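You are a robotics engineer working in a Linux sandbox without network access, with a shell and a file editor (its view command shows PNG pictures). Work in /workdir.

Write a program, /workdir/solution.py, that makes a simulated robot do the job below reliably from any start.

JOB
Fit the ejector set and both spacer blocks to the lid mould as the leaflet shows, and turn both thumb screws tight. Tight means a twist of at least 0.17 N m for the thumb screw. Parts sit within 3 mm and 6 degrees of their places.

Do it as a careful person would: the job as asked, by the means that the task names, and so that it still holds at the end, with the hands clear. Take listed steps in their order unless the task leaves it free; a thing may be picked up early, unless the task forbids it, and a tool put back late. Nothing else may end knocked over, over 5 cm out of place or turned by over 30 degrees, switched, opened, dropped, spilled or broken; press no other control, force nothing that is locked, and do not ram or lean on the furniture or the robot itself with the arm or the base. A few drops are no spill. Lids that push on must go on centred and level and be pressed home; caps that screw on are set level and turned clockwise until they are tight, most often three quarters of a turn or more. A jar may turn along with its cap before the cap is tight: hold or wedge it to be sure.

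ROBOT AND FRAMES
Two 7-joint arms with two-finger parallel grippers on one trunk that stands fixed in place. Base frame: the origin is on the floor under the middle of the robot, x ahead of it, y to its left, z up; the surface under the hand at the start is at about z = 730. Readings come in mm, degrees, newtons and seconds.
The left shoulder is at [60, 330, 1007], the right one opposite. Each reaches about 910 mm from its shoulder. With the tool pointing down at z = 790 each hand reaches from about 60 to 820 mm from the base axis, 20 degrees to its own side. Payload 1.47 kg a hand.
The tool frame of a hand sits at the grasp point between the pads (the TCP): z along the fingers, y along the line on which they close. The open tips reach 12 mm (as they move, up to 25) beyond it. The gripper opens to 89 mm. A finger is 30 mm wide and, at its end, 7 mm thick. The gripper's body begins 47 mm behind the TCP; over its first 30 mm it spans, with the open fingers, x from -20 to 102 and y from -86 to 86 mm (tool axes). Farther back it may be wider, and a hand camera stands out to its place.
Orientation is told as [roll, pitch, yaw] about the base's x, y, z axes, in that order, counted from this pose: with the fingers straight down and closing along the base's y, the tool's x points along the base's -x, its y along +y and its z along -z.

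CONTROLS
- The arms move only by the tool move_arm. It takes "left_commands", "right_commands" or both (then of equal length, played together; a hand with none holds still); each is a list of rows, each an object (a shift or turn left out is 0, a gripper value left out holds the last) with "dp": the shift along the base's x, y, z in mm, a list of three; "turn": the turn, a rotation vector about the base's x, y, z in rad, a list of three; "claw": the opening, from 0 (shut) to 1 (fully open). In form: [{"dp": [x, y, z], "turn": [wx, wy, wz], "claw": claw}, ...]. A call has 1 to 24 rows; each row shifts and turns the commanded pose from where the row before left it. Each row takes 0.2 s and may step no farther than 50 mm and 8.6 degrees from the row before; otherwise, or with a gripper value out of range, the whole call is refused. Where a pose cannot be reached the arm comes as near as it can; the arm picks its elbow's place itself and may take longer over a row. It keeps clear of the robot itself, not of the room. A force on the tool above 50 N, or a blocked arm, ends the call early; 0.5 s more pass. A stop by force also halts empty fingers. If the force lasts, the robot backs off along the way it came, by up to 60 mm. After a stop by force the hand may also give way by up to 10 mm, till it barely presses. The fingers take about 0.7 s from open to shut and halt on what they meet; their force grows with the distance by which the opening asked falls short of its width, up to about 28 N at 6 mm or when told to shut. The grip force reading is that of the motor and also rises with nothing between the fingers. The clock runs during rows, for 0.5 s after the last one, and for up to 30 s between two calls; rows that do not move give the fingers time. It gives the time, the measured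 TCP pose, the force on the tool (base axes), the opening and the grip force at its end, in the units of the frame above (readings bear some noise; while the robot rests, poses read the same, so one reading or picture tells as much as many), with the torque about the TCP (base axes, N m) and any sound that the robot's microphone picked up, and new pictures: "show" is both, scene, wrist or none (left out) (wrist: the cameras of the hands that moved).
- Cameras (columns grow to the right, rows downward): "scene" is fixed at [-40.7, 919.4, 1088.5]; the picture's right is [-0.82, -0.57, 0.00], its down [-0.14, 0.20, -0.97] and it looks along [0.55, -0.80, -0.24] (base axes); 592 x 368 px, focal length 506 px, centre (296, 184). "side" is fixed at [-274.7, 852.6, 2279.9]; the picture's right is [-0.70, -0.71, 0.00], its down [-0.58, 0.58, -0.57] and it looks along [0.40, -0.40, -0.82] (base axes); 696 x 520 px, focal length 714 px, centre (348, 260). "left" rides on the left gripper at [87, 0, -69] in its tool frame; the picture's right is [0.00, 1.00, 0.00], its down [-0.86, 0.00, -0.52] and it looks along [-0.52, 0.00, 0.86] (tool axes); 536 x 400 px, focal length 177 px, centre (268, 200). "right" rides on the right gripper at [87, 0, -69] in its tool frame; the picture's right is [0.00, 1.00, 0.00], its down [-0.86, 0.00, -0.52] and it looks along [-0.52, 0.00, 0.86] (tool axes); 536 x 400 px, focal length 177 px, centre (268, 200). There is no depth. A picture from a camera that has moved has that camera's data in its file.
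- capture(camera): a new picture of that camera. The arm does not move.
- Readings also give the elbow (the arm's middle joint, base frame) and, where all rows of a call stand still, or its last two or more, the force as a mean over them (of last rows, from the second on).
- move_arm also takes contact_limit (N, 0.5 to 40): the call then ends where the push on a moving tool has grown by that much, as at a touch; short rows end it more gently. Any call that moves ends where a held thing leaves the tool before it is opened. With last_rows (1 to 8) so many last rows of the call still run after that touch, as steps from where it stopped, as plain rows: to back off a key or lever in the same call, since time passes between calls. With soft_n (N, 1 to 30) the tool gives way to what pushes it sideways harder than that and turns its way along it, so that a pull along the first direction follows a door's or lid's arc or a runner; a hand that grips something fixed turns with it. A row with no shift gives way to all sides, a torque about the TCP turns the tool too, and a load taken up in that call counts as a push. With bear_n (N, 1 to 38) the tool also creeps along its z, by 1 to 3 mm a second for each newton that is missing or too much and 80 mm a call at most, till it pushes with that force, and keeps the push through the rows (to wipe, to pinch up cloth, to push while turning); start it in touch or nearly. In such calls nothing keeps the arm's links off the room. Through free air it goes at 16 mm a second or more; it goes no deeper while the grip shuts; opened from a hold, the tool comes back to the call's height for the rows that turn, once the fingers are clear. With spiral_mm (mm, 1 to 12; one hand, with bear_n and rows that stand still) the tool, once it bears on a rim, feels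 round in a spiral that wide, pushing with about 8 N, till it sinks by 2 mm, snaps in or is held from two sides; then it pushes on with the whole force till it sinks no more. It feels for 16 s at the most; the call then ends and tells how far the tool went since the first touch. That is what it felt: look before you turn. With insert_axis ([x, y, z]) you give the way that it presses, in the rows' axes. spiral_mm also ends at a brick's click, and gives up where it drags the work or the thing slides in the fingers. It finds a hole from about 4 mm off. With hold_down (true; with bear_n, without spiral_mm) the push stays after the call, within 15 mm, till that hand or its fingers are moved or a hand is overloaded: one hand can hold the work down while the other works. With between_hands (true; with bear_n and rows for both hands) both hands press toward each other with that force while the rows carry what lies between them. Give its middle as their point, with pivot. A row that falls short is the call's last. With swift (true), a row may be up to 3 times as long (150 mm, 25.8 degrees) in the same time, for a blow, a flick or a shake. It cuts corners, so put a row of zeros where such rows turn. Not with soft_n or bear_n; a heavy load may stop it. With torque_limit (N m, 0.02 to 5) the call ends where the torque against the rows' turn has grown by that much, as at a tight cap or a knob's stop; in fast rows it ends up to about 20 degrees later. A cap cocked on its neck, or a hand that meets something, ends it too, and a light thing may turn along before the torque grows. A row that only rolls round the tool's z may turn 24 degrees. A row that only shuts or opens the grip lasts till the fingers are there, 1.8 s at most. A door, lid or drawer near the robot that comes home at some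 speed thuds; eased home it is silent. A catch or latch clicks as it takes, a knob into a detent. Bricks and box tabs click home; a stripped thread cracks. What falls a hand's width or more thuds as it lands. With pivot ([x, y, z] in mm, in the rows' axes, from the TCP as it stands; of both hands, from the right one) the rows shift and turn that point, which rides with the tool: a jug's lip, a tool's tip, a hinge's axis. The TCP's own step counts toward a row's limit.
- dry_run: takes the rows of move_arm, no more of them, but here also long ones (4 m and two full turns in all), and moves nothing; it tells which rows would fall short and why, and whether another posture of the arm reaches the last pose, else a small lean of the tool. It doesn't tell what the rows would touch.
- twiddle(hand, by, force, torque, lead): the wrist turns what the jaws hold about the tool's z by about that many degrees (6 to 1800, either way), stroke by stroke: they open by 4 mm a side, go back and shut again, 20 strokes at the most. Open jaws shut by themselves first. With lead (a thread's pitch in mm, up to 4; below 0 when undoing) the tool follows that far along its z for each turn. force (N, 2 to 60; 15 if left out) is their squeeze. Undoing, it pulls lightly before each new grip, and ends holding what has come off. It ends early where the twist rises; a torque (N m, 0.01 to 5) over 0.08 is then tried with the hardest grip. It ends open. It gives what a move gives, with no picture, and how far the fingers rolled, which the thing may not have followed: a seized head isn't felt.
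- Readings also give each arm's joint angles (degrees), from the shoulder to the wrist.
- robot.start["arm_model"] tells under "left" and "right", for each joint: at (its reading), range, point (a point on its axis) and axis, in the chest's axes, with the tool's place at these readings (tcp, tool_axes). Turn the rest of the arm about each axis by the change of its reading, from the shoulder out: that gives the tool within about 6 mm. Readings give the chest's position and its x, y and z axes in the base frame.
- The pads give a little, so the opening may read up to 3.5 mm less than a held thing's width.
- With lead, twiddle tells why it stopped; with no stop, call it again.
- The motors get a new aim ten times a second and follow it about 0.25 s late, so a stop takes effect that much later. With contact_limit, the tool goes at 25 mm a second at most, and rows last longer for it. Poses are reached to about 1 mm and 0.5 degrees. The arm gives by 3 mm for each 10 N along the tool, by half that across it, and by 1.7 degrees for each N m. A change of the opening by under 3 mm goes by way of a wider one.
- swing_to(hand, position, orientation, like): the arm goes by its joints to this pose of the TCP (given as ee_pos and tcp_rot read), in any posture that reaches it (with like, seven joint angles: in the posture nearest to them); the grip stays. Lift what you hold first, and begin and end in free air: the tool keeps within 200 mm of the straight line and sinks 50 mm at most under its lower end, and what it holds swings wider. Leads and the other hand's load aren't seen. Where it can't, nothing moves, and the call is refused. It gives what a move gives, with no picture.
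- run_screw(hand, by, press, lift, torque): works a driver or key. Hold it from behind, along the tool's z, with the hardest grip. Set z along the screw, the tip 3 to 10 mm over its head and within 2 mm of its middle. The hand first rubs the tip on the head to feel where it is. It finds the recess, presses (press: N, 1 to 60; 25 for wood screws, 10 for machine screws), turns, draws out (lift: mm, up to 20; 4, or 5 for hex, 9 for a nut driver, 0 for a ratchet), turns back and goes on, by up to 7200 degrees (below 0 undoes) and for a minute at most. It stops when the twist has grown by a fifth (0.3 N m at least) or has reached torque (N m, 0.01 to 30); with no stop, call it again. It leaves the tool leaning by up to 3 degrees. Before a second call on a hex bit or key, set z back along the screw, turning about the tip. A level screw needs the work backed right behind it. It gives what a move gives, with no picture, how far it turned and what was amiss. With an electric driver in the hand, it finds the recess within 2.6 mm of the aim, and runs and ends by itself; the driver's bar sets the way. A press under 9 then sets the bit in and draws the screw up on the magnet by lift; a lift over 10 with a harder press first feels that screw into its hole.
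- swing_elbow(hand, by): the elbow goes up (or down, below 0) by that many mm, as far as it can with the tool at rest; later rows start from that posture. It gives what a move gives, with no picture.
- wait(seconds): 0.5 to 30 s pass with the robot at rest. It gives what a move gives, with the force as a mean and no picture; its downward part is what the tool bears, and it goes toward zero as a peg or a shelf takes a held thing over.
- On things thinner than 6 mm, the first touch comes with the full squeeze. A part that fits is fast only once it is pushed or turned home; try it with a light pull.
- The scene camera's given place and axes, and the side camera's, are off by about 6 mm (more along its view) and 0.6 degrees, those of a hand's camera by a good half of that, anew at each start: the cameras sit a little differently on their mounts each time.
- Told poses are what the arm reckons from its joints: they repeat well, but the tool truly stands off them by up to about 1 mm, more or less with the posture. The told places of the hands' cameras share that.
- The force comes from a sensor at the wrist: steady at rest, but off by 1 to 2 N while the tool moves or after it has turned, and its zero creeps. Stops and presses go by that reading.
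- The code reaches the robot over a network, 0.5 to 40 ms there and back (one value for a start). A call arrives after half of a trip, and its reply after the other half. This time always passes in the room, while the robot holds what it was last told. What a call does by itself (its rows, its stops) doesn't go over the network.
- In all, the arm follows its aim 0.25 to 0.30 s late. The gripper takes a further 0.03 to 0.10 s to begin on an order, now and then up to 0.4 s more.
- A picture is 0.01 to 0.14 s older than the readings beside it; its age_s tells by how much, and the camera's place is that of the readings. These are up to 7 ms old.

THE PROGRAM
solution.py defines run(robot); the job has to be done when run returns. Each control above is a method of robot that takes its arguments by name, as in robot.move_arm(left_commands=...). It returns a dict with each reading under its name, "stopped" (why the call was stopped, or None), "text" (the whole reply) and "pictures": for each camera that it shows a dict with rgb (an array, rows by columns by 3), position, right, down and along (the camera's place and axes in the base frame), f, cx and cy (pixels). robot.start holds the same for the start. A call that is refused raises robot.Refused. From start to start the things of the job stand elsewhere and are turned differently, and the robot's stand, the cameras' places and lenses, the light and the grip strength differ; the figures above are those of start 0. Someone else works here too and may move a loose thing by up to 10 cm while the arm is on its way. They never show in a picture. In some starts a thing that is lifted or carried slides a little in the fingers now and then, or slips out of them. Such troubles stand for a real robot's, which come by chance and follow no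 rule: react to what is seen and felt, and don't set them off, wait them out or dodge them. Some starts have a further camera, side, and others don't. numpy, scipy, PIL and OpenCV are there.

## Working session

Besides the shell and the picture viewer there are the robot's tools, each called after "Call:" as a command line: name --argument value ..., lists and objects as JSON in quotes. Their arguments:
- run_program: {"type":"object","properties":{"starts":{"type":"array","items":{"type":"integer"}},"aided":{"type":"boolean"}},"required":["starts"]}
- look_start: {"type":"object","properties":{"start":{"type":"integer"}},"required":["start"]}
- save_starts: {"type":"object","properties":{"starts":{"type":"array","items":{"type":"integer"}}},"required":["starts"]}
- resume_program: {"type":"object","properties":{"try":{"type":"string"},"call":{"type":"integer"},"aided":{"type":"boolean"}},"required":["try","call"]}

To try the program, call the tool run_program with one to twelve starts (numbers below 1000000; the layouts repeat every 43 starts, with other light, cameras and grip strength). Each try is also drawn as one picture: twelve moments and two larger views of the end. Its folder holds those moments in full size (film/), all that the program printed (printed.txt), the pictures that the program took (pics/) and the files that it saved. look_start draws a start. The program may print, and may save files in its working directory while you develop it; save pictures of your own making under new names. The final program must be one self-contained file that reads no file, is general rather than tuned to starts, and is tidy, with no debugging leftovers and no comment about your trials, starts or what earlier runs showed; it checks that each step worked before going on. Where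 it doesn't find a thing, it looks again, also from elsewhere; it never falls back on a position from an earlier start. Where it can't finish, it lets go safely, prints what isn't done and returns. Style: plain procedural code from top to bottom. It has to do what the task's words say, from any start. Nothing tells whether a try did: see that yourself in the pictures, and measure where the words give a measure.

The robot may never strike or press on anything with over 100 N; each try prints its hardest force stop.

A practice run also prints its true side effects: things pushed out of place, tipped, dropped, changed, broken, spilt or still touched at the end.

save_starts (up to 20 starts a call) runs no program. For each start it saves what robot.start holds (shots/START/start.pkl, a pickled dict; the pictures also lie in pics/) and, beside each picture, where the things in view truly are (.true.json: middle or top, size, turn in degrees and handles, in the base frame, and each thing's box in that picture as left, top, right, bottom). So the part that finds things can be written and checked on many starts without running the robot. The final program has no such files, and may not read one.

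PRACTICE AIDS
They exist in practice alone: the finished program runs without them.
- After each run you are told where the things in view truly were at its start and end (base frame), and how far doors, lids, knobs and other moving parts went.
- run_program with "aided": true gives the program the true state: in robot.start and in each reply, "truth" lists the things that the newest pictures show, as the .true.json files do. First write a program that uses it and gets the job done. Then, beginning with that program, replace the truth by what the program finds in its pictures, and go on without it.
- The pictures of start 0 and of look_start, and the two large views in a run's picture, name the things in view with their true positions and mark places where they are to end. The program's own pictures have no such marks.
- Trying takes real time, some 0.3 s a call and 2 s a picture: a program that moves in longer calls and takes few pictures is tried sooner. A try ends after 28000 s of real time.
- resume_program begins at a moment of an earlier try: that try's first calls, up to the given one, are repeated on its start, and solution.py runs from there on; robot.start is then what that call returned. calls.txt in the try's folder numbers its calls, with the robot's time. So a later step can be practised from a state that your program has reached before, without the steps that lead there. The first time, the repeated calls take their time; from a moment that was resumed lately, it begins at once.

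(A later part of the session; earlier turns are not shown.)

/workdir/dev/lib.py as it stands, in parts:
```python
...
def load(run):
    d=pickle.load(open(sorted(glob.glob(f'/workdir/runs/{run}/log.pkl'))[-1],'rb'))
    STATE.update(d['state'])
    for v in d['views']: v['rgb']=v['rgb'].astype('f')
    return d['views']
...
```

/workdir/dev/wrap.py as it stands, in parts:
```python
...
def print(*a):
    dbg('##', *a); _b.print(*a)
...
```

```bash
cd /workdir && cat src/40_calibrate.py dev/build.sh dev/wrap.py dev/x_common.py dev/lib.py dev/u.py dev/x1.py
```

```text
# ---------------------------------------------------------------- finding the mould

def hole_map(view, points, radius, cell):
    """How much each point of a table looks like the middle of a dark hole, from 0 to 1."""
    shade = np.log(sample(view["rgb"].mean(2), project(view, points)) + 8)
    shade = ndimage.gaussian_filter(shade, 0.3 * radius / cell)
    reach = (radius + 4) / cell
    around = [np.roll(shade, (round(reach * np.cos(a)), round(reach * np.sin(a))), (0, 1))
              for a in np.arange(8) * np.pi / 4]
    return np.clip((np.min(around, 0) - shade) / 0.6, 0, 1)


def search_mould(view, guess, half_x, half_y, yaws, cell):
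    """The pose near a guess at which the mould's six holes match best, and the match."""
    points = grid(guess @ frame([0, 0, MOULD_TOP]), half_x + 100, half_y + 100, cell)
    maps = {radius: ndimage.gaussian_filter(
                ndimage.maximum_filter(hole_map(view, points, radius, cell), round(7 / cell) | 1), 1)
            for radius in {hole[2] for hole in MOULD_HOLES}}
    best = (0.0, guess)
    for yaw in yaws:
        axes = turn_about(UP, yaw)
        score = np.mean([np.roll(maps[radius], np.round(-axes[:2] @ [x, y, 0] / cell).astype(int), (0, 1))
                         for x, y, radius in MOULD_HOLES], 0)
        if score.max() > best[0]:
            place = points[np.unravel_index(score.argmax(), score.shape)]
            best = (score.max(), frame(place - UP * MOULD_TOP, guess[:3, :3] @ axes))
    return best


def find_mould():
    """The rough pose of the mould's foot, from high above."""
    guess = frame([520, 0, TABLE_Z + BOARD_THICKNESS])
    for x, y, z in ((510, 170, 1010), (420, 150, 1010), (600, 150, 1030), (500, 330, 1010)):
        found = []
        for hand in HANDS:
            pose = frame([x, np.sign(SHOULDER[hand][1]) * y, z], tool_axes(180))
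            if not swing(hand, pose):
                go(hand, pose)
            found.append(search_mould(look(hand), guess, 200, 260, range(-30, 31, 2), 1.5))
        score, pose = max(found, key=lambda result: result[0])
        if score > 0.62:
            return pose
    raise Trouble("the lid mould is not in sight")


def calibrate(hand):
    """Finds how a hand's camera truly sits, and the mould, by viewing its holes from all round."""
    rough, told = STATE["mould"], STATE["mount"][hand]
    sightings = []
    views = [(180, 0, 60, 105), (180, -20, 62, 90), (180, 22, 25, 75), (90, 0, 30, 70),
             (135, 0, 45, 75), (180, 0, 65, 50), (225, 0, 45, 75), (270, 0, 30, 70)]
    for yaw, lean, ahead, height in views:
        place = turn_about(UP, yaw) @ [ahead, 0, MOULD_TOP + height]
        go(hand, rough @ frame(place, tool_axes(yaw, lean)))
        view = look(hand)
        near = search_mould(view, rough, 15, 15, range(-4, 5), 1.0)[1]
        for x, y, radius in MOULD_HOLES:
            hole = find_hole(view, near @ frame([x, y, MOULD_TOP]), radius, search=8)
            if hole is not None:
                sightings.append((view, [x, y, MOULD_TOP], project(view, hole)))
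    if len(sightings) < 20:
        raise Trouble("the holes of the mould are not seen well")

    def solution(x):
        return nudged(told, x[:6]), nudged(rough, [x[6], x[7], x[8], 0, 0, x[9]])

    def misfit(x):
        mount, mould = solution(x)
        return np.concatenate([project(view, apply(mould, hole), view["tool"] @ mount) - pixel
                               for view, hole, pixel in sightings])

    fit = least_squares(misfit, least_squares(misfit, np.zeros(10)).x, loss="soft_l1", f_scale=0.3)
    dbg("calib", hand, len(sightings), fit.x, np.median(np.abs(fit.fun)), solution(fit.x)[1][:3, 3], heading_of(solution(fit.x)[1][:3, 0]))
    if np.median(np.abs(fit.fun)) > 0.6:
        raise Trouble("the views of the mould do not agree")
    STATE["mount"][hand], STATE["mould"] = solution(fit.x)
    STATE["mould by"][hand] = STATE["mould"]


#!/bin/bash
cd /workdir; cat src/*.py "$@" dev/wrap.py > solution.py; python3 -m py_compile solution.py


import builtins as _b, pickle as _pk, traceback as _tb, time as _tm, sys as _sys
_OUT = []
_VIEWS = []
_CALLS = []
def dbg(*a):
    _OUT.append(' '.join(str(np.round(x, 2).tolist()) if isinstance(x, (np.ndarray, float, np.floating)) else str(x) for x in a))
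def print(*a):
    dbg('##', *a); _b.print(*a)
_order = order
def order(name, **kw):
    stack = [f.name for f in _tb.extract_stack()[:-1] if f.name not in ('play', '<module>', '<listcomp>')]
    try:
        r = _order(name, **kw)
    except Exception as e:
        dbg('REFUSED', name, e); raise
    _CALLS.append((name, kw, {k: v for k, v in r.items() if k != 'pictures'}))
    h = kw.get('hand') or ('left' if 'left_commands' in kw else 'right')
    if h + '_ee_pos' in r:
        known = ('left_', 'right_', 'chest', 'time_s', 'left joints', 'right joints')
        extra = [l for l in r['text'].split('\n') if not l.startswith(known)]
        dbg(len(_CALLS), '%.0fs' % r['time_s'], '/'.join(s for s in stack[-3:]), h[0], r[h + '_ee_pos'], r[h + '_tcp_rot'], 'F', np.round(r.get(h + '_mean force', r[h + '_contact_force']), 1), 'M', r[h + '_moment'], 'w', r[h + '_width'], r[h + '_grasp_force'], *extra)
    else:
        dbg(len(_CALLS), name, r['text'][:400].replace('\n', ' | '))
    return r
_as_view = as_view
def as_view(hand, picture):
    v = _as_view(hand, picture)
    stack = [f.name for f in _tb.extract_stack()[:-1]]
    _VIEWS.append(dict(v, rgb=np.asarray(picture['rgb'], np.uint8), call=len(_CALLS), stack=stack[-5:], truth=STATE['reading'].get('truth'), tag=STATE.get('tag')))
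    v['id'] = len(_VIEWS) - 1
    dbg('   view', len(_VIEWS) - 1, STATE.get('tag') or '')
    return v
_run = run
def run(robot):
    t = _tm.time()
    try:
        _run(robot)
    except Exception:
        dbg(_tb.format_exc()); _b.print(_tb.format_exc()[-600:])
    dbg('real', _tm.time() - t, 'cpu', _tm.process_time())
    open('log.txt', 'w').write('\n'.join(_OUT) + '\n')
    _pk.dump({'views': _VIEWS, 'calls': _CALLS, 'state': {k: v for k, v in STATE.items() if k not in ('robot', 'reading', 'views')}}, open('log.pkl', 'wb'))
def begin(robot):
    STATE.update({"robot": robot, "reading": robot.start, "mount": {}, "mould by": {}})
    for h in HANDS:
        p=robot.start['pictures'][h];STATE['mount'][h]=inverse(tool_pose(h))@frame(p['position'],np.array([p['right'],p['down'],p['along']]).T)
    STATE['mould']=find_mould()
    for h in HANDS: park(h)
    for h in HANDS[::-1]:
        calibrate(h); park(h)
def park(h):
    go(h,at_height(tool_pose(h),930),frame([400,np.sign(SHOULDER[h][1])*380,980],tool_axes(180)))
def M(h,x,y,z,yaw=180,lean=0): return STATE['mould by'][h]@frame([x,y,z],tool_axes(yaw,lean))
def snap(h,tag):
    STATE['tag']=tag; v=look(h); STATE['tag']=None; return v
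import sys,glob
sys.path.insert(0,'/workdir/dev')
from u import *
for f in sorted(glob.glob('/workdir/src/*.py')): exec(compile(open(f).read(),f,'exec'))
def dbg(*a): print(*a)
def load(run):
    d=pickle.load(open(sorted(glob.glob(f'/workdir/runs/{run}/log.pkl'))[-1],'rb'))
    STATE.update(d['state'])
    for v in d['views']: v['rgb']=v['rgb'].astype('f')
    return d['views']
def start_views(s):
    d=pickle.load(open(f'/workdir/shots/{s}/start.pkl','rb'));STATE['reading']=d;STATE['mount']={}
    for h in HANDS:
        p=d['pictures'][h];STATE['mount'][h]=inverse(tool_pose(h))@frame(p['position'],np.array([p['right'],p['down'],p['along']]).T)
    return [as_view(h,d['pictures'][h]) for h in HANDS]
def truth(s):
    import json
    th={}
    for f in glob.glob(f'/workdir/shots/{s%43}/pics/*.true.json'):
        for t in json.load(open(f))['things']: th[(t['name'],tuple(t['centre']))]=t
    return list(th.values())
def ruled(v,pose,hx,hy,cell,gain=1,tick=10):
    im=np.clip(sample(v['rgb'],project(v,grid(pose,hx,hy,cell)),how=cv2.INTER_CUBIC)*gain,0,255).astype(np.uint8).copy()
    for x in range(-int(hx)//tick*tick,int(hx)+1,tick):
        for y in range(-int(hy)//tick*tick,int(hy)+1,tick):
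            cv2.circle(im,(int(round((y+hy)/cell)),int(round((x+hx)/cell))),2 if x%50==0 and y%50==0 else 1,(255,0,0) if x and y else (0,255,0),-1)
    return im
def overlay(v,items,s=3,pad=25,others=(),gain=1,size=None):
    px=[]
    for kind,pose,col in items:
        pts,_=outline(kind,pose,camera_pose(v)[:3,3],others);px.append((project(v,apply(pose,pts)),col))
    a=np.concatenate([p for p,c in px]);lo=np.clip(a.min(0)-pad,0,[500,370]).astype(int);hi=np.clip(a.max(0)+pad,lo+20,[536,400]).astype(int)
    if size: s=size/max(hi-lo)
    im=np.clip(255*(v['rgb'][lo[1]:hi[1],lo[0]:hi[0]]/255)**(1/gain),0,255).astype(np.uint8)
    im=cv2.resize(im,None,fx=s,fy=s,interpolation=cv2.INTER_CUBIC)
    for p,c in px:
        ok=sample(free_mask(v),p[None])[0]>.99
        for q in p[ok]: cv2.circle(im,tuple(np.round((q-lo+.5)*s-.5).astype(int).tolist()),1,c,-1)
    return im
def label(im,t):
    im=np.ascontiguousarray(np.clip(im,0,255).astype(np.uint8));cv2.putText(im,str(t),(3,14),0,.5,(0,0,0),3);cv2.putText(im,str(t),(3,14),0,.5,(255,255,0),1);return im
G,Rd,Cy=(0,255,0),(255,0,0),(0,255,255)
import pickle,cv2,numpy as np,glob
from scipy.spatial.transform import Rotation as Ro
from scipy.optimize import least_squares
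from scipy import ndimage as ndi
np.set_printoptions(suppress=True,linewidth=200,precision=2)
def mont(ims,c,s=1,name='dev/a.png'):
    ims=[cv2.resize(np.ascontiguousarray(i),None,fx=s,fy=s,interpolation=cv2.INTER_CUBIC) for i in ims]
    ims=[np.clip(i,0,255).astype(np.uint8) for i in ims]
    ims=[np.dstack([i]*3) if i.ndim==2 else i for i in ims]
    H=max(i.shape[0] for i in ims);W=max(i.shape[1] for i in ims)
    ims=[np.pad(i,((0,H-i.shape[0]+2),(0,W-i.shape[1]+2),(0,0))) for i in ims]
    while len(ims)%c: ims.append(ims[0]*0)
    cv2.imwrite('/workdir/'+name,np.vstack([np.hstack(ims[i:i+c]) for i in range(0,len(ims),c)])[:,:,::-1])
def run(robot):
    begin(robot)
    h='left'
    go(h,M(h,-15,270,130));go(h,M(h,-15,270,70));snap(h,'pinplate')
    go(h,M(h,50,270,100,270));snap(h,'pinplate')
    go(h,M(h,50,270,100,90));snap(h,'pinplate')
    go(h,M(h,-155,270,110,90));snap(h,'pins')
    go(h,M(h,-155,200,100,270));snap(h,'pins')
    go(h,M(h,-155,270,100,180));snap(h,'pins')
    go(h,M(h,-155,247,100,180));go(h,M(h,-155,247,90,180,40));snap(h,'pins')
    park(h)
    h='right'
    go(h,M(h,-15,-270,130));go(h,M(h,-15,-270,70));snap(h,'backplate')
    go(h,M(h,50,-270,100,270));snap(h,'backplate')
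    go(h,M(h,-60,-270,100,270));snap(h,'spacer')
    go(h,M(h,-60,-270,80,90));snap(h,'spacer')
    go(h,M(h,-155,-230,100,90));snap(h,'rack')
    go(h,M(h,-155,-270,100,180));snap(h,'rack')
    go(h,M(h,-155,-294,70,180,40));snap(h,'rack')
    r=order('dry_run',right_commands=[{'dp':[0,0,50]},{'dp':[-200,0,-50]},{'dp':[700,0,0]}]);dbg(r)
    r=order('dry_run',right_commands=[{'dp':[0,0,50]},{'turn':[0,0,3.1]},{'turn':[0,0,1]}]);dbg(r)
    r=order('dry_run',right_commands=[{'dp':[0,0,50]}]);dbg(r)
    go(h,M(h,-155,-192,130,90),opening=40)
    g=M(h,-155,-192,70,90);go(h,g);settle(h,g);snap(h,'pillar pre')
    set_opening(h,0);snap(h,'pillar held')
    shift(h,[0,0,40],step=10);snap(h,'pillar up')
    go(h,M(h,-155,-192,150,90),M(h,0,-78,150,90))
    for dx,dy in((15,0),(2.5,0),(1.5,0),(1,0),(0,1.5),(0,-1),(0,0)):
        g=M(h,dx,-78+dy,126,90);go(h,g);settle(h,g);dbg('OFFSET',dx,dy,g[:3,3])
        if dx in(15,0) and dy==0: snap(h,'pillar over')
        shift(h,[0,0,-10],step=1,contact_limit=3);play(h,still(3))
        shift(h,[0,0,-1.5],step=.5,rest=3)
        shift(h,[0,0,-1.5],step=.5,rest=3)
        if dx or dy: go(h,at_height(tool_pose(h),g[2,3]))
    shift(h,[0,0,-25],step=2,contact_limit=8);play(h,still(3));snap(h,'pillar in')
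    set_opening(h,40);snap(h,'pillar free')
    shift(h,[0,0,40]);snap(h,'pillar free')
    park(h)
```

```bash
cd /workdir && python3 dev/layouts.py; ls runs; ls runs/007_start21; cat shots/0/pics/000_side.true.json | head -c 3500
```

```text
0 left [ 86.2  -0.2 -68.9] [-0.002  1.     0.001] [-0.518 -0.002  0.855] 176.9 268.0 200.0 (400, 536, 3)
0 right [ 87.2  -0.9 -69.5] [-0.001  1.     0.   ] [-0.518 -0.001  0.856] 176.9 268.0 200.0 (400, 536, 3)
     scene [ -40.7  919.4 1088.5] [ 0.5536 -0.7981 -0.2378] 505.5 (368, 592, 3)
     side [-274.7  852.6 2279.9] [ 0.4023 -0.3994 -0.8238] 714.3 (520, 696, 3)
1 left [ 86.7  -0.1 -68.8] [-0.001  1.    -0.   ] [-0.516  0.     0.856] 176.9 268.0 200.0 (400, 536, 3)
1 right [ 87.4  -1.1 -69.5] [-0.001  1.     0.   ] [-0.517 -0.001  0.856] 176.9 268.0 200.0 (400, 536, 3)
     scene [ 280.   923.2 1157.4] [ 0.1137 -0.9242 -0.3646] 505.5 (368, 592, 3)
     side [ 615.1  873.4 1846.9] [-0.2268 -0.5893 -0.7755] 714.3 (520, 696, 3)
2 left [ 86.6   0.2 -69.3] [0.    1.    0.001] [-0.517 -0.001  0.856] 176.9 268.0 200.0 (400, 536, 3)
2 right [ 87.5   0.8 -69.3] [0. 1. 0.] [-0.518  0.     0.856] 176.9 268.0 200.0 (400, 536, 3)
     scene [ 642.9 -907.5 1141.2] [-0.3263  0.8833 -0.3367] 505.5 (368, 592, 3)
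     side [   33.6 -1099.8  1651.2] [ 0.2756  0.7591 -0.5898] 714.3 (520, 696, 3)
3 left [ 87.1   0.3 -68.9] [-0.     1.    -0.001] [-0.518  0.     0.856] 176.9 268.0 200.0 (400, 536, 3)
3 right [ 85.9   0.9 -69.3] [ 0.     1.    -0.002] [-0.517  0.001  0.856] 176.9 268.0 200.0 (400, 536, 3)
     scene [ -80.  1096.7 1123.2] [ 0.4928 -0.8512 -0.1805] 505.5 (368, 592, 3)
     side [ -65.1  774.5 2294.2] [ 0.3195 -0.4249 -0.847 ] 714.3 (520, 696, 3)
4 left [ 86.6  -0.4 -69. ] [ 0.002  1.    -0.003] [-0.516  0.003  0.856] 176.9 268.0 200.0 (400, 536, 3)
4 right [ 87.7  -0.2 -69.4] [ 0.001  1.    -0.002] [-0.517  0.003  0.856] 176.9 268.0 200.0 (400, 536, 3)
     scene [  90.3 -728.  1171.5] [ 0.3867  0.853  -0.3505] 469.4 (368, 592, 3)
     side [ 163.4  889.5 1526.1] [ 0.1232 -0.6776 -0.725 ] 562.4 (520, 696, 3)
5 left [ 86.9   0.2 -69.1] [ 0.001  1.    -0.   ] [-0.516  0.     0.857] 176.9 268.0 200.0 (400, 536, 3)
5 right [ 87.6   0.6 -69.4] [ 0.001  1.    -0.   ] [-0.517  0.     0.856] 176.9 268.0 200.0 (400, 536, 3)
     scene [  45.8  959.6 1081.1] [ 0.3839 -0.8892 -0.2491] 485.5 (368, 592, 3)
     side [ 513.1  690.8 1633.7] [-0.1655 -0.5098 -0.8442] 613.9 (520, 696, 3)
6 left [ 86.4   0.3 -69.2] [-0.001  1.    -0.001] [-0.516  0.     0.857] 176.9 268.0 200.0 (400, 536, 3)
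6 right [ 85.7  -0.7 -69.5] [-0.001  1.    -0.001] [-0.517  0.001  0.856] 176.9 268.0 200.0 (400, 536, 3)
     scene [ 230.2  997.2 1203.7] [ 0.2176 -0.8789 -0.4244] 476.9 (368, 592, 3)
     side [ 170.8 -690.9 1387.4] [ 0.2771  0.7446 -0.6073] 586.1 (520, 696, 3)
7 left [ 86.4  -0.2 -69. ] [-0.  1.  0.] [-0.516 -0.     0.856] 176.9 268.0 200.0 (400, 536, 3)
7 right [ 86.9  -0.8 -69.4] [-0.001  1.     0.   ] [-0.516 -0.001  0.857] 176.9 268.0 200.0 (400, 536, 3)
     scene [ 125.7 -943.1 1083.2] [ 0.374   0.8975 -0.2337] 505.5 (368, 592, 3)
     side [  168.1 -1044.9  1721.4] [ 0.2756  0.6855 -0.6739] 714.3 (520, 696, 3)
8 left [ 86.5   0.2 -68.5] [-0.001  1.    -0.002] [-0.518  0.001  0.855] 176.9 268.0 200.0 (400, 536, 3)
8 right [ 86.   -0.9 -69.5] [-0.     1.    -0.002] [-0.518  0.001  0.855] 176.9 268.0 200.0 (400, 536, 3)
     scene [  84.6 -831.4 1119.8] [ 0.4456  0.8503 -0.28  ] 499.8 (368, 592, 3)
     side [ 128.3 1001.2 1657.9] [ 0.1998 -0.7216 -0.6628] 714.3 (520, 696, 3)
9 left [ 86.9   0.1 -69. ] [0. 1. 0.] [-0.517 -0.     0.856] 176.9 268.0 200.0 (400, 536, 3)
9 right [ 87.6   0.3 -69.3] [-0.001  1.     0.001] [-0.518 -0.001  0.856] 176.9 268.0 200.0 (400, 536, 3)
     scene [ 186.8  872.2 1106.3] [ 0.2593 -0.9266 -0.2723] 486.4 (368, 592, 3)
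     side [ 343.8 -770.1 1368.8] [ 0.0657  0.8082 -0.5852] 589.4 (520, 696, 3)
10 left [ 86.8   0.5 -68.7] [ 0.     1.    -0.001] [-0.517  0.001  0.856] 176.9 268.0 200.0 (400, 536, 3)
10 right [ 85.7   0.5 -69.5] [0.001 1.    0.   ] [-0.518  0.     0.856] 176.9 268.0 200.0 (400, 536, 3)
     scene [  83.8 -866.2 1140.9] [ 0.3937  0.8543 -0.3394] 505.5 (368, 592, 3)
     side [ 293.3  741.9 1504.6] [ 0.0561 -0.6777 -0.7331] 590.5 (520, 696, 3)
11 left [ 86.2   0.3 -69.1] [-0.001  1.    -0.001] [-0.517 -0.     0.856] 176.9 268.0 200.0 (400, 536, 3)
11 right [ 85.9  -0.4 -69.4] [-0.001  1.    -0.   ] [-0.517 -0.     0.856] 176.9 268.0 200.0 (400, 536, 3)
     scene [ 217.  -874.5 1080.5] [ 0.1772  0.9548 -0.2387] 498.6 (368, 592, 3)
     side [ 206.9 -905.  1799.5] [ 0.1718  0.6257 -0.761 ] 714.3 (520, 696, 3)
28 [508.   5.] -90.0 [751.0, 761.0] 4  | spa [-161   72] z742 y-9 | spa [ -90 -453] z730 y-69 TILT13 | spr [-102   16] z742 | spr [-64 180] z742 ['marker pen', 'reject base with a missing corner']
29 [508. -45.] -90.0 [751.0, 761.0] 4  | spa [ -48 -345] z742 y170 | spa [-30 225] z742 y181 | spr [-199  148] z725 TILT90 | spr [   6 -151] z742 []
30 [508. 105.] -90.0 [751.0, 761.0] 4  | spa [-18 421] z742 y264 | spa [ -10 -308] z742 y-17 | spr [-198 -227] z725 TILT90 | spr [-146  146] z742 []
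31 [508.  55.] -90.0 [751.0, 761.0] 4  | spa [ -48 -243] z742 y186 | spa [-25 298] z742 y169 | spr [-197   75] z730 | spr [-126   66] z742 []
32 [408.   5.] -90.0 [751.0, 761.0] 4  | spa [-169  -86] z742 y3 | spa [-41 337] z742 y-28 | spr [-147  102] z742 | spr [-63 -56] z742 ['leaflet']
33 [508.  55.] -90.0 [751.0, 761.0] 4  | spa [-165  245] z742 y168 | spa [  38 -140] z742 y269 | spr [-142   98] z742 | spr [-66 193] z742 []
34 [508. -45.] -90.0 [751.0, 761.0] 4  | spa [  -4 -371] z742 y184 | spa [ 15 379] z742 y8 | spr [-188  181] z730 | spr [-150 -151] z742 []
35 [508.  55.] -90.0 [751.0, 761.0] 4  | spa [ -20 -270] z742 y2 | spa [-17 414] z742 y169 | spr [-122  106] z742 | spr [-85 -72] z742 []
36 [608. -45.] -90.0 [751.0, 761.0] 4  | spa [-101  428] z742 y80 | spa [   2 -263] z742 y-2 | spr [-194  358] z730 | spr [-156  137] z742 []
37 [458.   5.] -90.0 [751.0, 761.0] 4  | spa [ -63 -482] z730 y97 TILT90 | spa [-11 224] z742 y10 | spr [-116  166] z742 | spr [-88  99] z742 []
38 [458.   5.] -90.0 [751.0, 761.0] 4  | spa [ -75 -162] z742 y3 | spa [-20 270] z742 y-2 | spr [-139  125] z742 | spr [-120 -113] z742 []
39 [458. -95.] -90.0 [751.0, 761.0] 4  | spa [-23 412] z742 y80 | spa [   0 -291] z742 y197 | spr [-134 -150] z742 | spr [136 145] z742 []
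40 [508. 105.] -90.0 [751.0, 761.0] 4  | spa [-10 332] z742 y194 | spa [   3 -319] z742 y1 | spr [-188 -326] z730 | spr [-164 -139] z742 []
41 [408.  55.] -90.0 [751.0, 761.0] 4  | spa [-182  359] z730 y0 | spa [ -58 -341] z742 y175 | spr [-185  -23] z730 | spr [-75 -46] z742 []
42 [408. 105.] -90.0 [751.0, 761.0] 4  | spa [-78 237] z742 y5 | spa [   8 -232] z742 y167 | spr [-111    5] z742 | spr [ -98 -110] z742 []
004_start0
005_start21
005_start8
006_start1
006_start16
006_start21
006_start8
007_start21
calls.txt
film
film.png
log.pkl
log.txt
pics
printed.txt
solution.py
{"time_s": 0.0, "things": [{"name": "pin plate", "centre": [598.0, 375.0, 756.0], "size": [190.0, 74.0, 10.0], "yaw": -90.0, "tilt": 0, "foot_top_z": [751.0, 761.0], "box": [203, 289, 256, 323]}, {"name": "back plate", "centre": [598.0, -165.0, 756.0], "size": [190.0, 74.0, 10.0], "yaw": -90.0, "tilt": 0, "foot_top_z": [751.0, 761.0], "box": [348, 154, 413, 204]}, {"name": "guide pillar", "centre": [393.0, -87.0, 777.0], "size": [12.0, 12.0, 70.0], "yaw": -90.0, "tilt": 0, "foot_top_z": [742.0, 812.0], "box": [414, 221, 420, 236]}, {"name": "spring sleeve", "centre": [356.0, 460.0, 752.0], "size": [25.0, 25.0, 20.0], "yaw": 96.0, "tilt": 0, "foot_top_z": [742.0, 762.0], "box": [264, 370, 276, 383]}, {"name": "spacer block", "centre": [434.0, 432.0, 766.0], "size": [190.0, 22.0, 48.0], "yaw": -86.0, "tilt": 0, "foot_top_z": [742.0, 790.0], "box": [223, 312, 289, 379]}, {"name": "guide pillar", "centre": [393.0, -137.0, 777.0], "size": [12.0, 12.0, 70.0], "yaw": -90.0, "tilt": 0, "foot_top_z": [742.0, 812.0], "box": [427, 211, 433, 225]}, {"name": "spring sleeve", "centre": [356.0, 258.0, 752.0], "size": [25.0, 25.0, 20.0], "yaw": 65.0, "tilt": 0, "foot_top_z": [742.0, 762.0], "box": [327, 318, 337, 330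]}, {"name": "spacer block", "centre": [488.0, -165.0, 766.0], "size": [190.0, 22.0, 48.0], "yaw": -88.0, "tilt": 0, "foot_top_z": [742.0, 790.0], "box": [384, 171, 436, 225]}, {"name": "ejector pin", "centre": [393.0, 444.0, 778.0], "size": [10.0, 10.0, 72.0], "yaw": -90.0, "tilt": 0, "foot_top_z": [742.0, 814.0], "box": [260, 348, 266, 361]}, {"name": "ejector pin", "centre": [393.0, 398.0, 778.0], "size": [10.0, 10.0, 72.0], "yaw": -90.0, "tilt": 0, "foot_top_z": [742.0, 814.0], "box": [275, 336, 280, 349]}, {"name": "ejector pin", "centre": [393.0, 352.0, 778.0], "size": [10.0, 10.0, 72.0], "yaw": -90.0, "tilt": 0, "foot_top_z": [742.0, 814.0], "box": [290, 324, 295, 337]}, {"name": "ejector pin", "centre": [393.0, 306.0, 778.0], "size": [10.0, 10.0, 72.0], "yaw": -90.0, "tilt": 0, "foot_top_z": [742.0, 814.0], "box": [305, 312, 309, 325]}, {"name": "thumb screw", "centre": [393.0, -189.0, 768.0], "size": [25.0, 25.0, 38.0], "yaw": -90.0, "tilt": 0, "foot_top_z": [749.0, 787.0], "box": [438, 204, 447, 214]}, {"name": "thumb screw", "centre": [393.0, -243.0, 768.0], "size": [25.0, 25.0, 38.0], "yaw": -90.0, "tilt": 0, "foot_top_z": [749.0, 787.0], "box": [451, 193, 460, 203]}, {"name": "lid mould", "centre": [548.0, 105.0, 774.0], "size": [230.0, 150.0, 65.0], "yaw": -90.0, "tilt": 0, "foot_top_z": [742.0, 807.0], "box": [271, 194, 375, 285]}, {"name": "mould kit board", "centre": [508.0, 105.0, 748.0], "size": [880.0, 340.0, 36.0], "yaw": -90.0, "tilt": 0, "foot_top_z": [730.0, 766.0], "box": [157, 132, 490, 409]}]}
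```

View /workdir/start0/pics/000_side.png

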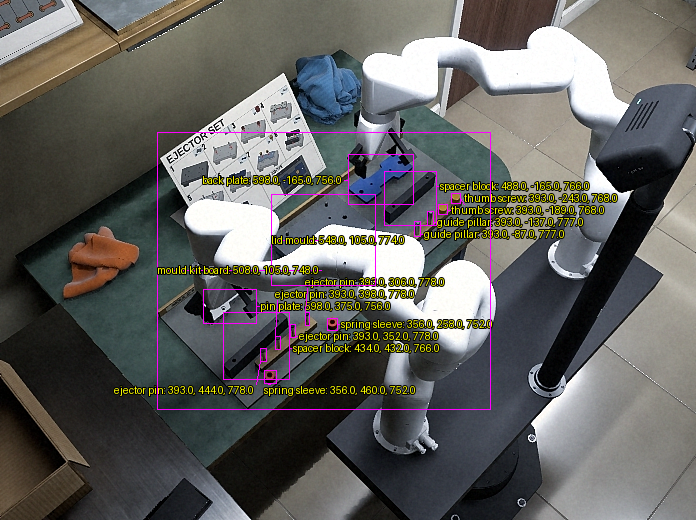

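View /workdir/dev/a.png

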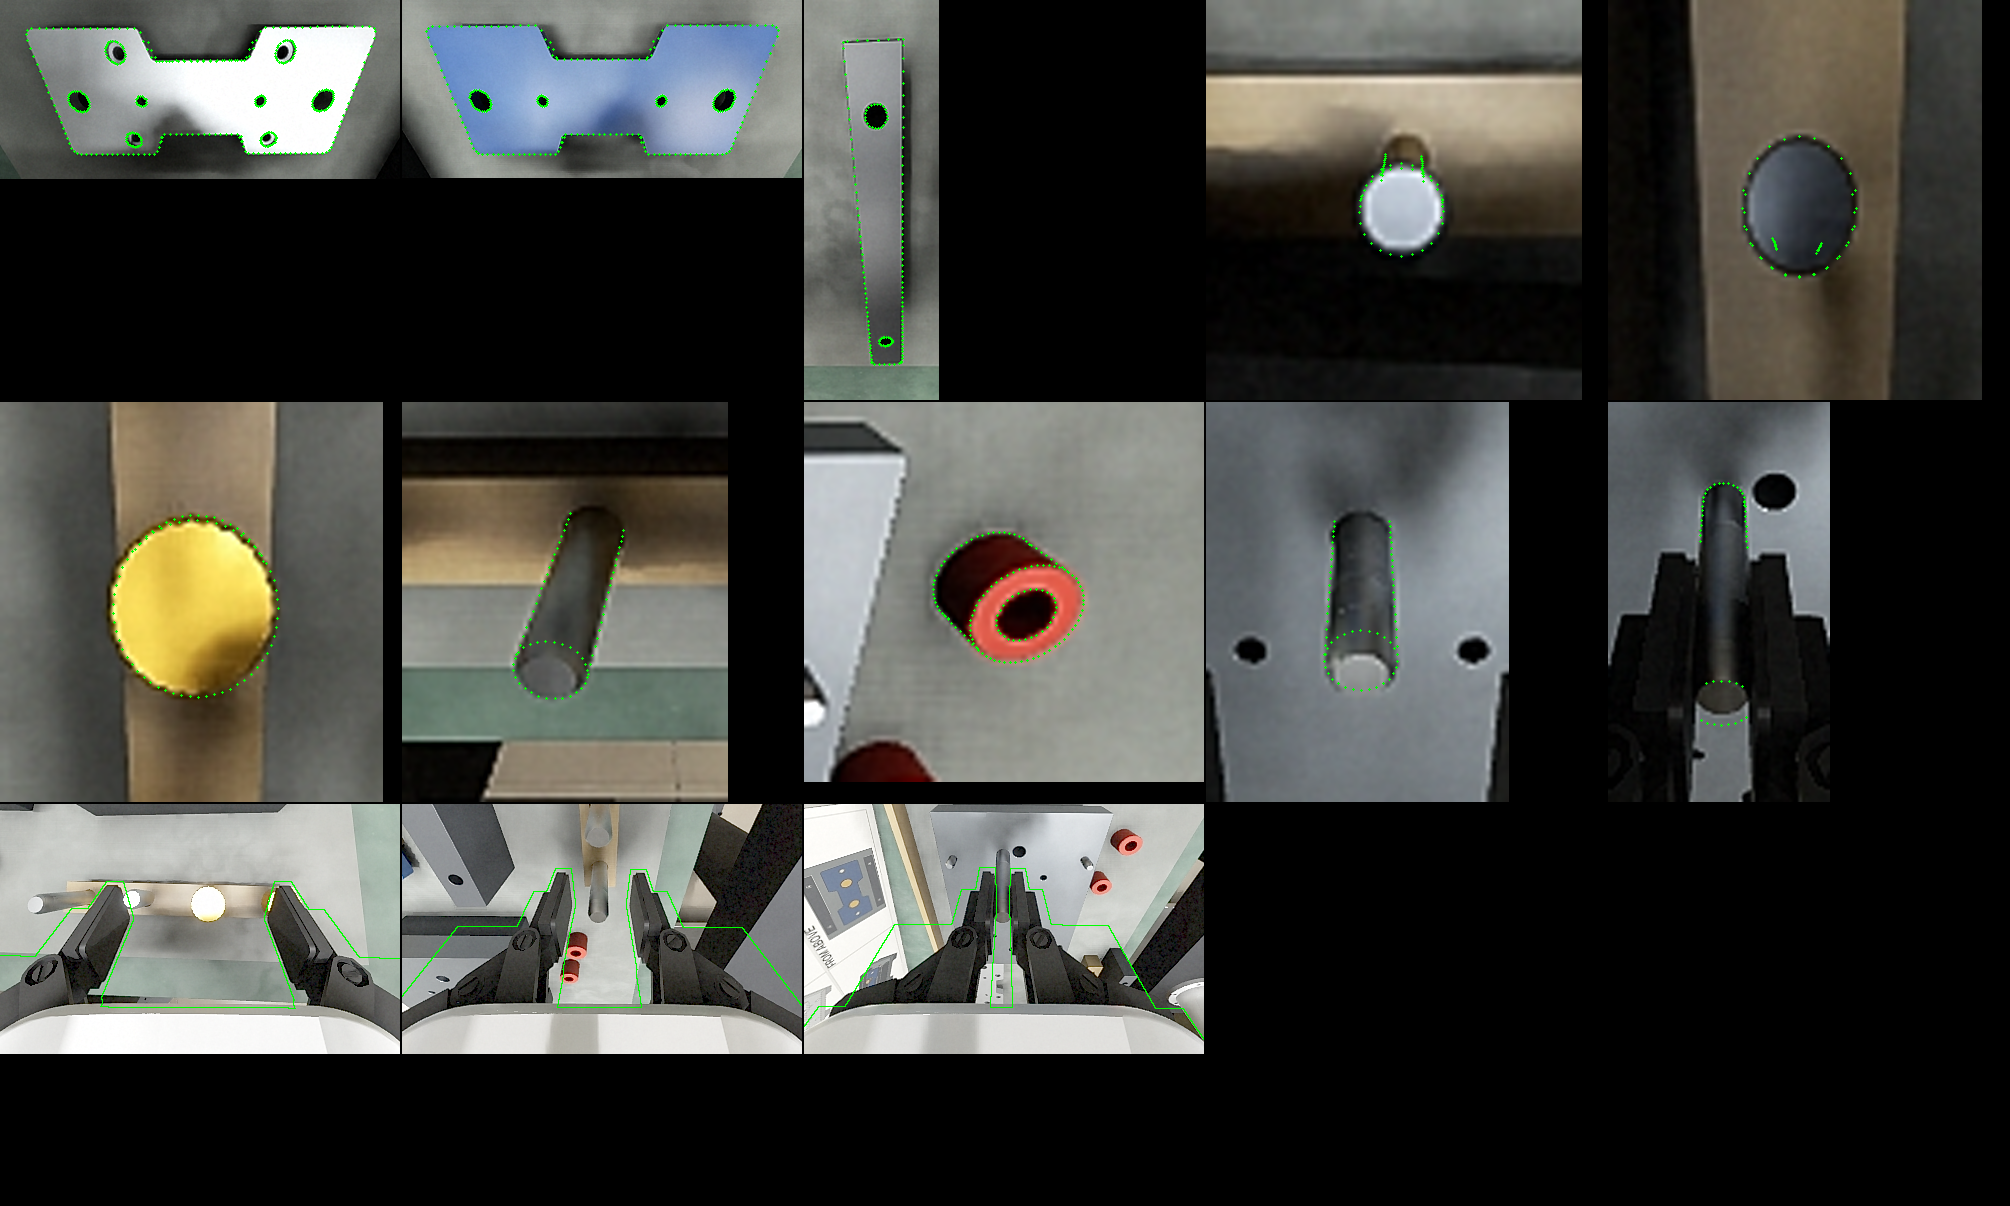

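```bash
cd /workdir && cat > dev/t.py <<'E'
exec(open('/workdir/dev/lib.py').read())
d=pickle.load(open('runs/007_start21/log.pkl','rb'))
prev=None
for i,(n,kw,r) in enumerate(d['calls']):
    if 'right_ee_pos' not in r: continue
    if prev is not None and 'right_commands' in kw and 78<i<135:
        dp=np.sum([x.get('dp',[0,0,0]) for x in kw['right_commands']],0);tu=np.degrees(np.sum([x.get('turn',[0,0,0]) for x in kw['right_commands']],0))
        print(i,len(kw['right_commands']),dp,tu,'->',np.array(r['right_ee_pos'])-prev['right_ee_pos'],r['right_tcp_rot'],np.array(r['right_joint angles'])-prev['right_joint angles'],r['right_contact_force'],'S' if r['stopped'] else '')
    prev=r
E
python3 dev/t.py
```

```text
79 2 [ -3.36   6.59 -59.26] [ 0.39 -1.2   0.05] -> [ -3.6   6.2 -58.5] [0.5, -0.3, 89.7] [  0.8   9.4  -0.7   4.7   2.4 -14.7  -1.4] [-1.6, -1.6, 1.0] 
80 2 [ 0.24  0.39 -0.76] [-0.3  -0.5   0.04] -> [-0.1 -0.2 -1.8] [-0.1, 0.1, 89.7] [-0.3  0.1  0.5  0.4 -0.9 -0.9  1. ] [-2.0, -2.0, 1.0] 
81 2 [0.34 0.59 1.04] [0.1  0.1  0.05] -> [0.7 1.4 1.2] [-0.1, 0.1, 89.7] [ 0.1  0.1  0.1 -0.2  0.1  0.2  0.1] [-1.9, -2.4, 0.9] 
82 2 [-0.36 -0.81 -0.16] [0.1  0.1  0.05] -> [-0.4 -1.3 -0.3] [-0.1, 0.0, 89.7] [-0.1 -0.3 -0.1  0.2 -0.2  0.   0. ] [-1.9, -2.2, 0.9] 
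83 2 [0.04 0.49 0.14] [0.   0.1  0.05] -> [-0.5  0.9  0.3] [-0.1, 0.1, 89.7] [0.1 0.1 0.2 0.  0.1 0.  0.1] [-1.7, -2.1, 1.2] 
84 2 [0. 0. 0.] [0. 0. 0.] -> [0. 0. 0.] [-0.1, 0.0, 89.7] [0. 0. 0. 0. 0. 0. 0.] [-1.8, -2.0, 1.1] 
85 3 [0. 0. 0.] [0. 0. 0.] -> [0.1 0.  0. ] [-0.2, 0.0, 89.7] [-0.1  0.   0.   0.  -0.1  0.   0. ] [-1.4, -2.0, 0.9] 
86 2 [0. 0. 0.] [0. 0. 0.] -> [0. 0. 0.] [-0.2, 0.0, 89.7] [0. 0. 0. 0. 0. 0. 0.] [-1.4, -2.1, 1.0] 
87 4 [ 0.  0. 40.] [0. 0. 0.] -> [ 0.6  0.  39.8] [-0.1, 0.0, 89.7] [ 1.5 -7.6 -1.1 -2.4 -2.6  9.7  2.2] [-1.8, -2.2, 0.6] 
88 2 [0. 0. 0.] [0. 0. 0.] -> [ 0.   0.  -0.3] [-0.1, 0.0, 89.7] [ 0.   0.1 -0.1  0.   0.  -0.1  0. ] [-1.9, -2.2, 0.4] 
89 7 [155.34 112.9   40.34] [0.   0.1  0.05] -> [155.5 113.1  40.2] [0.2, 0.1, 89.7] [  1.3  33.1   2.1 -42.   16.7  10.9  -9. ] [-1.9, -2.1, 0.5] 
90 1 [ 14.84  -0.27 -23.86] [ 0.1  -0.2   0.05] -> [ 15.2  -0.1 -22.9] [0.1, 0.0, 89.7] [-1.4  4.3  0.4 -1.5  2.  -2.7 -2.2] [-1.8, -2.1, 0.3] 
91 2 [-0.36 -0.17 -0.96] [-0.   -0.1   0.05] -> [-1.5 -0.9 -1. ] [0.1, 0.0, 89.7] [ 2.9  0.2 -3.1  0.4  1.1 -0.1 -0.8] [-1.6, -2.0, 0.4] 
92 2 [1.14 0.73 0.04] [-0.   -0.1   0.05] -> [ 2.   0.9 -0.5] [-0.4, -0.1, 89.7] [-0.1  0.1  0.1  0.   0.  -0.7  0. ] [-1.8, -2.0, 0.4] 
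93 2 [-0.86 -0.17  0.54] [-0.1   0.4   0.05] -> [-1.  -0.3  0.9] [0.1, 0.0, 89.7] [ 0.   0.   0.  -0.3  0.   0.9  0. ] [-1.7, -2.0, 0.3] 
94 2 [ 0.14  0.13 -0.36] [-0.   -0.1   0.05] -> [ 0.   0.1 -0.3] [0.1, 0.0, 90.3] [-0.1  0.   0.1  0.   0.  -0.1 -0.5] [-2.0, -2.2, 0.3] 
95 2 [0. 0. 0.] [0. 0. 0.] -> [0.  0.  0.1] [0.1, 0.0, 90.3] [0. 0. 0. 0. 0. 0. 0.] [-1.9, -2.0, 0.3] 
96 10 [  0.   0. -10.] [0. 0. 0.] -> [ 0.   0.7 -4.6] [0.1, 0.0, 90.3] [-0.1  0.5  0.2  0.1  0.3 -0.5 -0.1] [-0.4, 0.0, 0.6] S
97 3 [0. 0. 0.] [0. 0. 0.] -> [-1.1 -0.4  0.1] [0.1, 0.1, 90.2] [ 0.1 -0.2  0.   0.3 -0.1 -0.1  0.1] [0.1, -0.2, -0.1] 
98 6 [ 0.   0.  -1.5] [0. 0. 0.] -> [0.1 0.1 0. ] [0.1, 0.0, 90.3] [-0.1  0.1  0.  -0.1  0.  -0.1  0. ] [0.0, -0.1, 2.4] 
99 6 [ 0.   0.  -1.5] [0. 0. 0.] -> [ 0.4  0.1 -0.1] [0.1, 0.1, 90.2] [ 0.   0.1  0.  -0.1  0.   0.2 -0.1] [-1.1, -1.0, 5.9] 
100 1 [0.   0.   4.44] [-0. -0. -0.] -> [-0.5 -0.2  0.2] [0.1, 0.1, 90.3] [ 0.  -0.1  0.   0.1  0.   0.   0.1] [0.2, 0.1, -0.8] 
101 1 [-11.26  -0.21   4.24] [ 0.1  -0.1  -0.55] -> [-10.8  -0.3   5.4] [0.1, 0.1, 89.7] [ 1.  -2.3 -0.1  2.1 -1.1 -0.1  1.8] [-0.1, -0.2, -0.6] 
102 2 [-0.46  0.09 -1.16] [ 0.1  -0.1   0.05] -> [ 0.  -0.2 -0.5] [0.1, 0.1, 89.7] [-0.1  0.   0.   0.   0.  -0.1 -0.1] [0.3, -0.1, -0.7] 
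103 2 [-0.46  0.29 -0.66] [ 0.1  -0.1   0.05] -> [-0.1  0.9 -1.1] [-0.4, -0.1, 89.8] [ 0.2 -0.2  0.   0.6 -0.1 -0.9  0.2] [0.3, -0.3, -0.9] 
104 2 [-0.36 -0.61  0.44] [-0.1   0.4  -0.05] -> [-1.2 -1.2  0.3] [0.3, -0.4, 89.7] [-0.4 -0.1  0.1 -0.1  0.7  0.7 -0.7] [0.2, -0.1, -0.7] 
105 2 [0.84 0.59 0.14] [-0.4  -0.3   0.04] -> [ 0.9  1.2 -0.1] [0.1, 0.1, 89.7] [ 0.3  0.4  0.  -0.5 -0.5  0.1  0.6] [0.0, -0.1, -0.7] 
106 10 [  0.   0. -10.] [0. 0. 0.] -> [ 0.2  0.  -4. ] [0.1, 0.0, 89.7] [-0.1  0.4  0.1  0.3  0.2 -0.6 -0.2] [0.3, -0.1, 0.2] S
107 3 [0. 0. 0.] [0. 0. 0.] -> [0. 0. 0.] [0.1, 0.1, 89.7] [0. 0. 0. 0. 0. 0. 0.] [0.1, 0.0, 0.4] 
108 6 [ 0.   0.  -1.5] [0. 0. 0.] -> [ 0.1  0.  -0.1] [0.1, 0.1, 89.7] [ 0.   0.   0.  -0.1  0.   0.1  0. ] [-0.5, -0.1, 2.7] 
109 6 [ 0.   0.  -1.5] [0. 0. 0.] -> [0.3 0.2 0. ] [0.2, 0.1, 89.7] [-0.1  0.1  0.  -0.1  0.   0.1  0. ] [-1.8, -0.9, 6.6] 
110 1 [0.   0.   4.34] [ 0. -0.  0.] -> [-1.  -0.1  0.9] [0.1, 0.1, 89.8] [ 0.1 -0.2  0.   0.2 -0.1 -0.1  0.1] [0.2, -0.1, -0.2] 
111 1 [-0.66 -0.71  3.44] [ 0.1  -0.1  -0.05] -> [ 0.4 -1.6  3.5] [-0.3, 0.0, 89.8] [ 0.  -0.8 -0.2  0.4 -0.4 -0.1  0.2] [-0.1, 0.0, -0.5] 
112 2 [-1.06  0.89 -0.06] [ 0.    0.3  -0.05] -> [-1.6  1.5  0. ] [0.2, 0.1, 89.8] [ 0.1  0.2  0.2 -0.4  0.1  0.7  0.1] [0.0, -0.1, -0.5] 
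113 2 [ 0.54 -0.61 -0.06] [ 0.1  -0.2  -0.05] -> [ 0.3 -1.  -0.1] [-0.3, -0.1, 89.3] [ 0.1 -0.3 -0.2  0.6 -0.2 -0.8  0.5] [0.1, 0.2, -0.7] 
114 2 [0.24 0.39 0.04] [-0.1   0.3   0.45] -> [-0.4  1.  -0.3] [0.2, 0.1, 89.8] [-0.2  0.4  0.2 -0.6  0.2  0.7 -0.5] [0.1, -0.2, -0.6] 
115 2 [ 0.64 -0.61  0.34] [ 0.1  -0.2  -0.05] -> [ 1.5 -0.7  1.2] [0.2, 0.1, 89.8] [-0.1  0.   0.  -0.2  0.1  0.2 -0.2] [0.1, 0.2, -0.3] 
116 10 [  0.   0. -10.] [0. 0. 0.] -> [-1.2  0.  -6.9] [-0.1, -0.1, 89.8] [ 0.   0.3  0.2  1.   0.2 -1.6 -0.2] [-0.2, 0.4, -0.5] S
117 3 [0. 0. 0.] [0. 0. 0.] -> [0.4 0.2 0. ] [0.1, 0.0, 89.8] [-0.1  0.2  0.  -0.4  0.1  0.5  0. ] [-1.9, -0.5, 0.4] 
118 6 [ 0.   0.  -1.5] [0. 0. 0.] -> [-0.1 -0.3 -0.1] [0.0, -0.2, 89.8] [-0.1 -0.1  0.   0.2  0.2 -0.3 -0.3] [-2.2, 1.3, 1.9] 
119 6 [ 0.   0.  -1.5] [0. 0. 0.] -> [ 0.   0.2 -0.4] [0.1, -0.3, 89.8] [0.  0.  0.1 0.  0.1 0.  0. ] [-2.8, 1.3, 3.8] 
120 1 [0.   0.   6.54] [ 0. -0.  0.] -> [ 0.4 -1.2  3.6] [-0.1, 0.0, 89.8] [ 0.1 -0.4 -0.2 -0.1 -0.7  0.4  0.5] [-0.1, 0.0, -0.9] 
121 1 [-0.86  1.19  2.94] [ 0.    0.1  -0.05] -> [-0.9  2.3  3.4] [-0.2, 0.0, 89.8] [ 0.2 -0.3  0.  -0.2 -0.1  0.4  0.3] [0.3, -0.4, -0.6] 
122 2 [ 0.04 -1.11 -0.46] [ 0.    0.2  -0.05] -> [ 0.6 -0.6 -0.2] [0.3, 0.1, 89.8] [-0.2  0.4  0.1 -0.5  0.2  0.7 -0.3] [0.1, -0.1, -0.6] 
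123 2 [-0.56 -0.51 -0.26] [ 0.1  -0.3  -0.05] -> [-1.2 -1.6 -0.4] [-0.1, 0.0, 89.8] [ 0.1 -0.6 -0.1  0.9 -0.3 -0.9  0.2] [0.1, 0.0, -0.6] 
124 2 [0.64 1.09 0.14] [ 0.    0.1  -0.05] -> [ 0.9  1.4 -0.1] [-0.1, 0.0, 89.8] [ 0.   0.2  0.  -0.3  0.1  0.1  0. ] [-0.1, -0.1, -0.7] 
125 2 [-0.26 -0.31  0.24] [ 0.    0.1  -0.05] -> [-0.1  0.   0. ] [-0.1, 0.0, 89.8] [0. 0. 0. 0. 0. 0. 0.] [0.1, 0.0, -0.7] 
126 10 [  0.   0. -10.] [0. 0. 0.] -> [ -0.6   0.1 -10. ] [-0.1, -0.1, 89.8] [-0.2  0.9  0.3  0.6  0.5 -1.5 -0.3] [-0.1, 0.2, -0.5] 
127 3 [0. 0. 0.] [0. 0. 0.] -> [0.1 0.  0.2] [-0.1, -0.1, 89.8] [0. 0. 0. 0. 0. 0. 0.] [-0.3, 0.1, -0.6] 
128 6 [ 0.   0.  -1.5] [0. 0. 0.] -> [ 0.   0.  -1.3] [-0.1, -0.1, 89.8] [ 0.   0.1  0.1  0.1  0.1 -0.1 -0.1] [-0.1, 0.1, -0.7] 
129 6 [ 0.   0.  -1.5] [0. 0. 0.] -> [-0.1  0.  -1.4] [-0.1, 0.0, 89.8] [ 0.   0.2  0.   0.1  0.  -0.3  0. ] [0.0, 0.3, -0.5] 
130 1 [ 0.    0.   12.74] [ 0.  0. -0.] -> [ 0.1 -0.1 11.9] [0.2, 0.1, 89.8] [ 0.  -1.  -0.2 -1.  -0.6  2.3  0.4] [0.1, 0.1, -0.8] 
131 1 [-0.65  1.2   0.84] [ 0.1  -0.2  -0.05] -> [-0.4  1.3  1.3] [0.2, 0.1, 89.8] [ 0.1  0.   0.1 -0.2  0.   0.2  0.2] [-0.2, -0.1, -0.7] 
132 2 [-0.25 -0.1  -0.46] [ 0.1  -0.2  -0.05] -> [-0.9  0.  -0.4] [-0.3, -0.1, 89.3] [ 0.2 -0.5 -0.1  0.7 -0.2 -0.8  0.7] [0.1, 0.0, -0.8] 
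133 2 [ 0.65 -0.1  -0.06] [-0.1   0.3   0.45] -> [ 1.1 -0.2 -0.1] [0.3, -0.1, 90.0] [-0.4  0.5  0.2 -0.7  0.5  0.7 -1.2] [0.1, 0.1, -0.6] 
134 2 [-0.45  0.1   0.04] [-0.1  -0.3  -0.26] -> [-0.1  0.  -0.4] [-0.1, -0.2, 89.5] [ 0.2 -0.3 -0.1  0.6 -0.2 -0.7  0.6] [0.0, -0.2, -0.7] 
```

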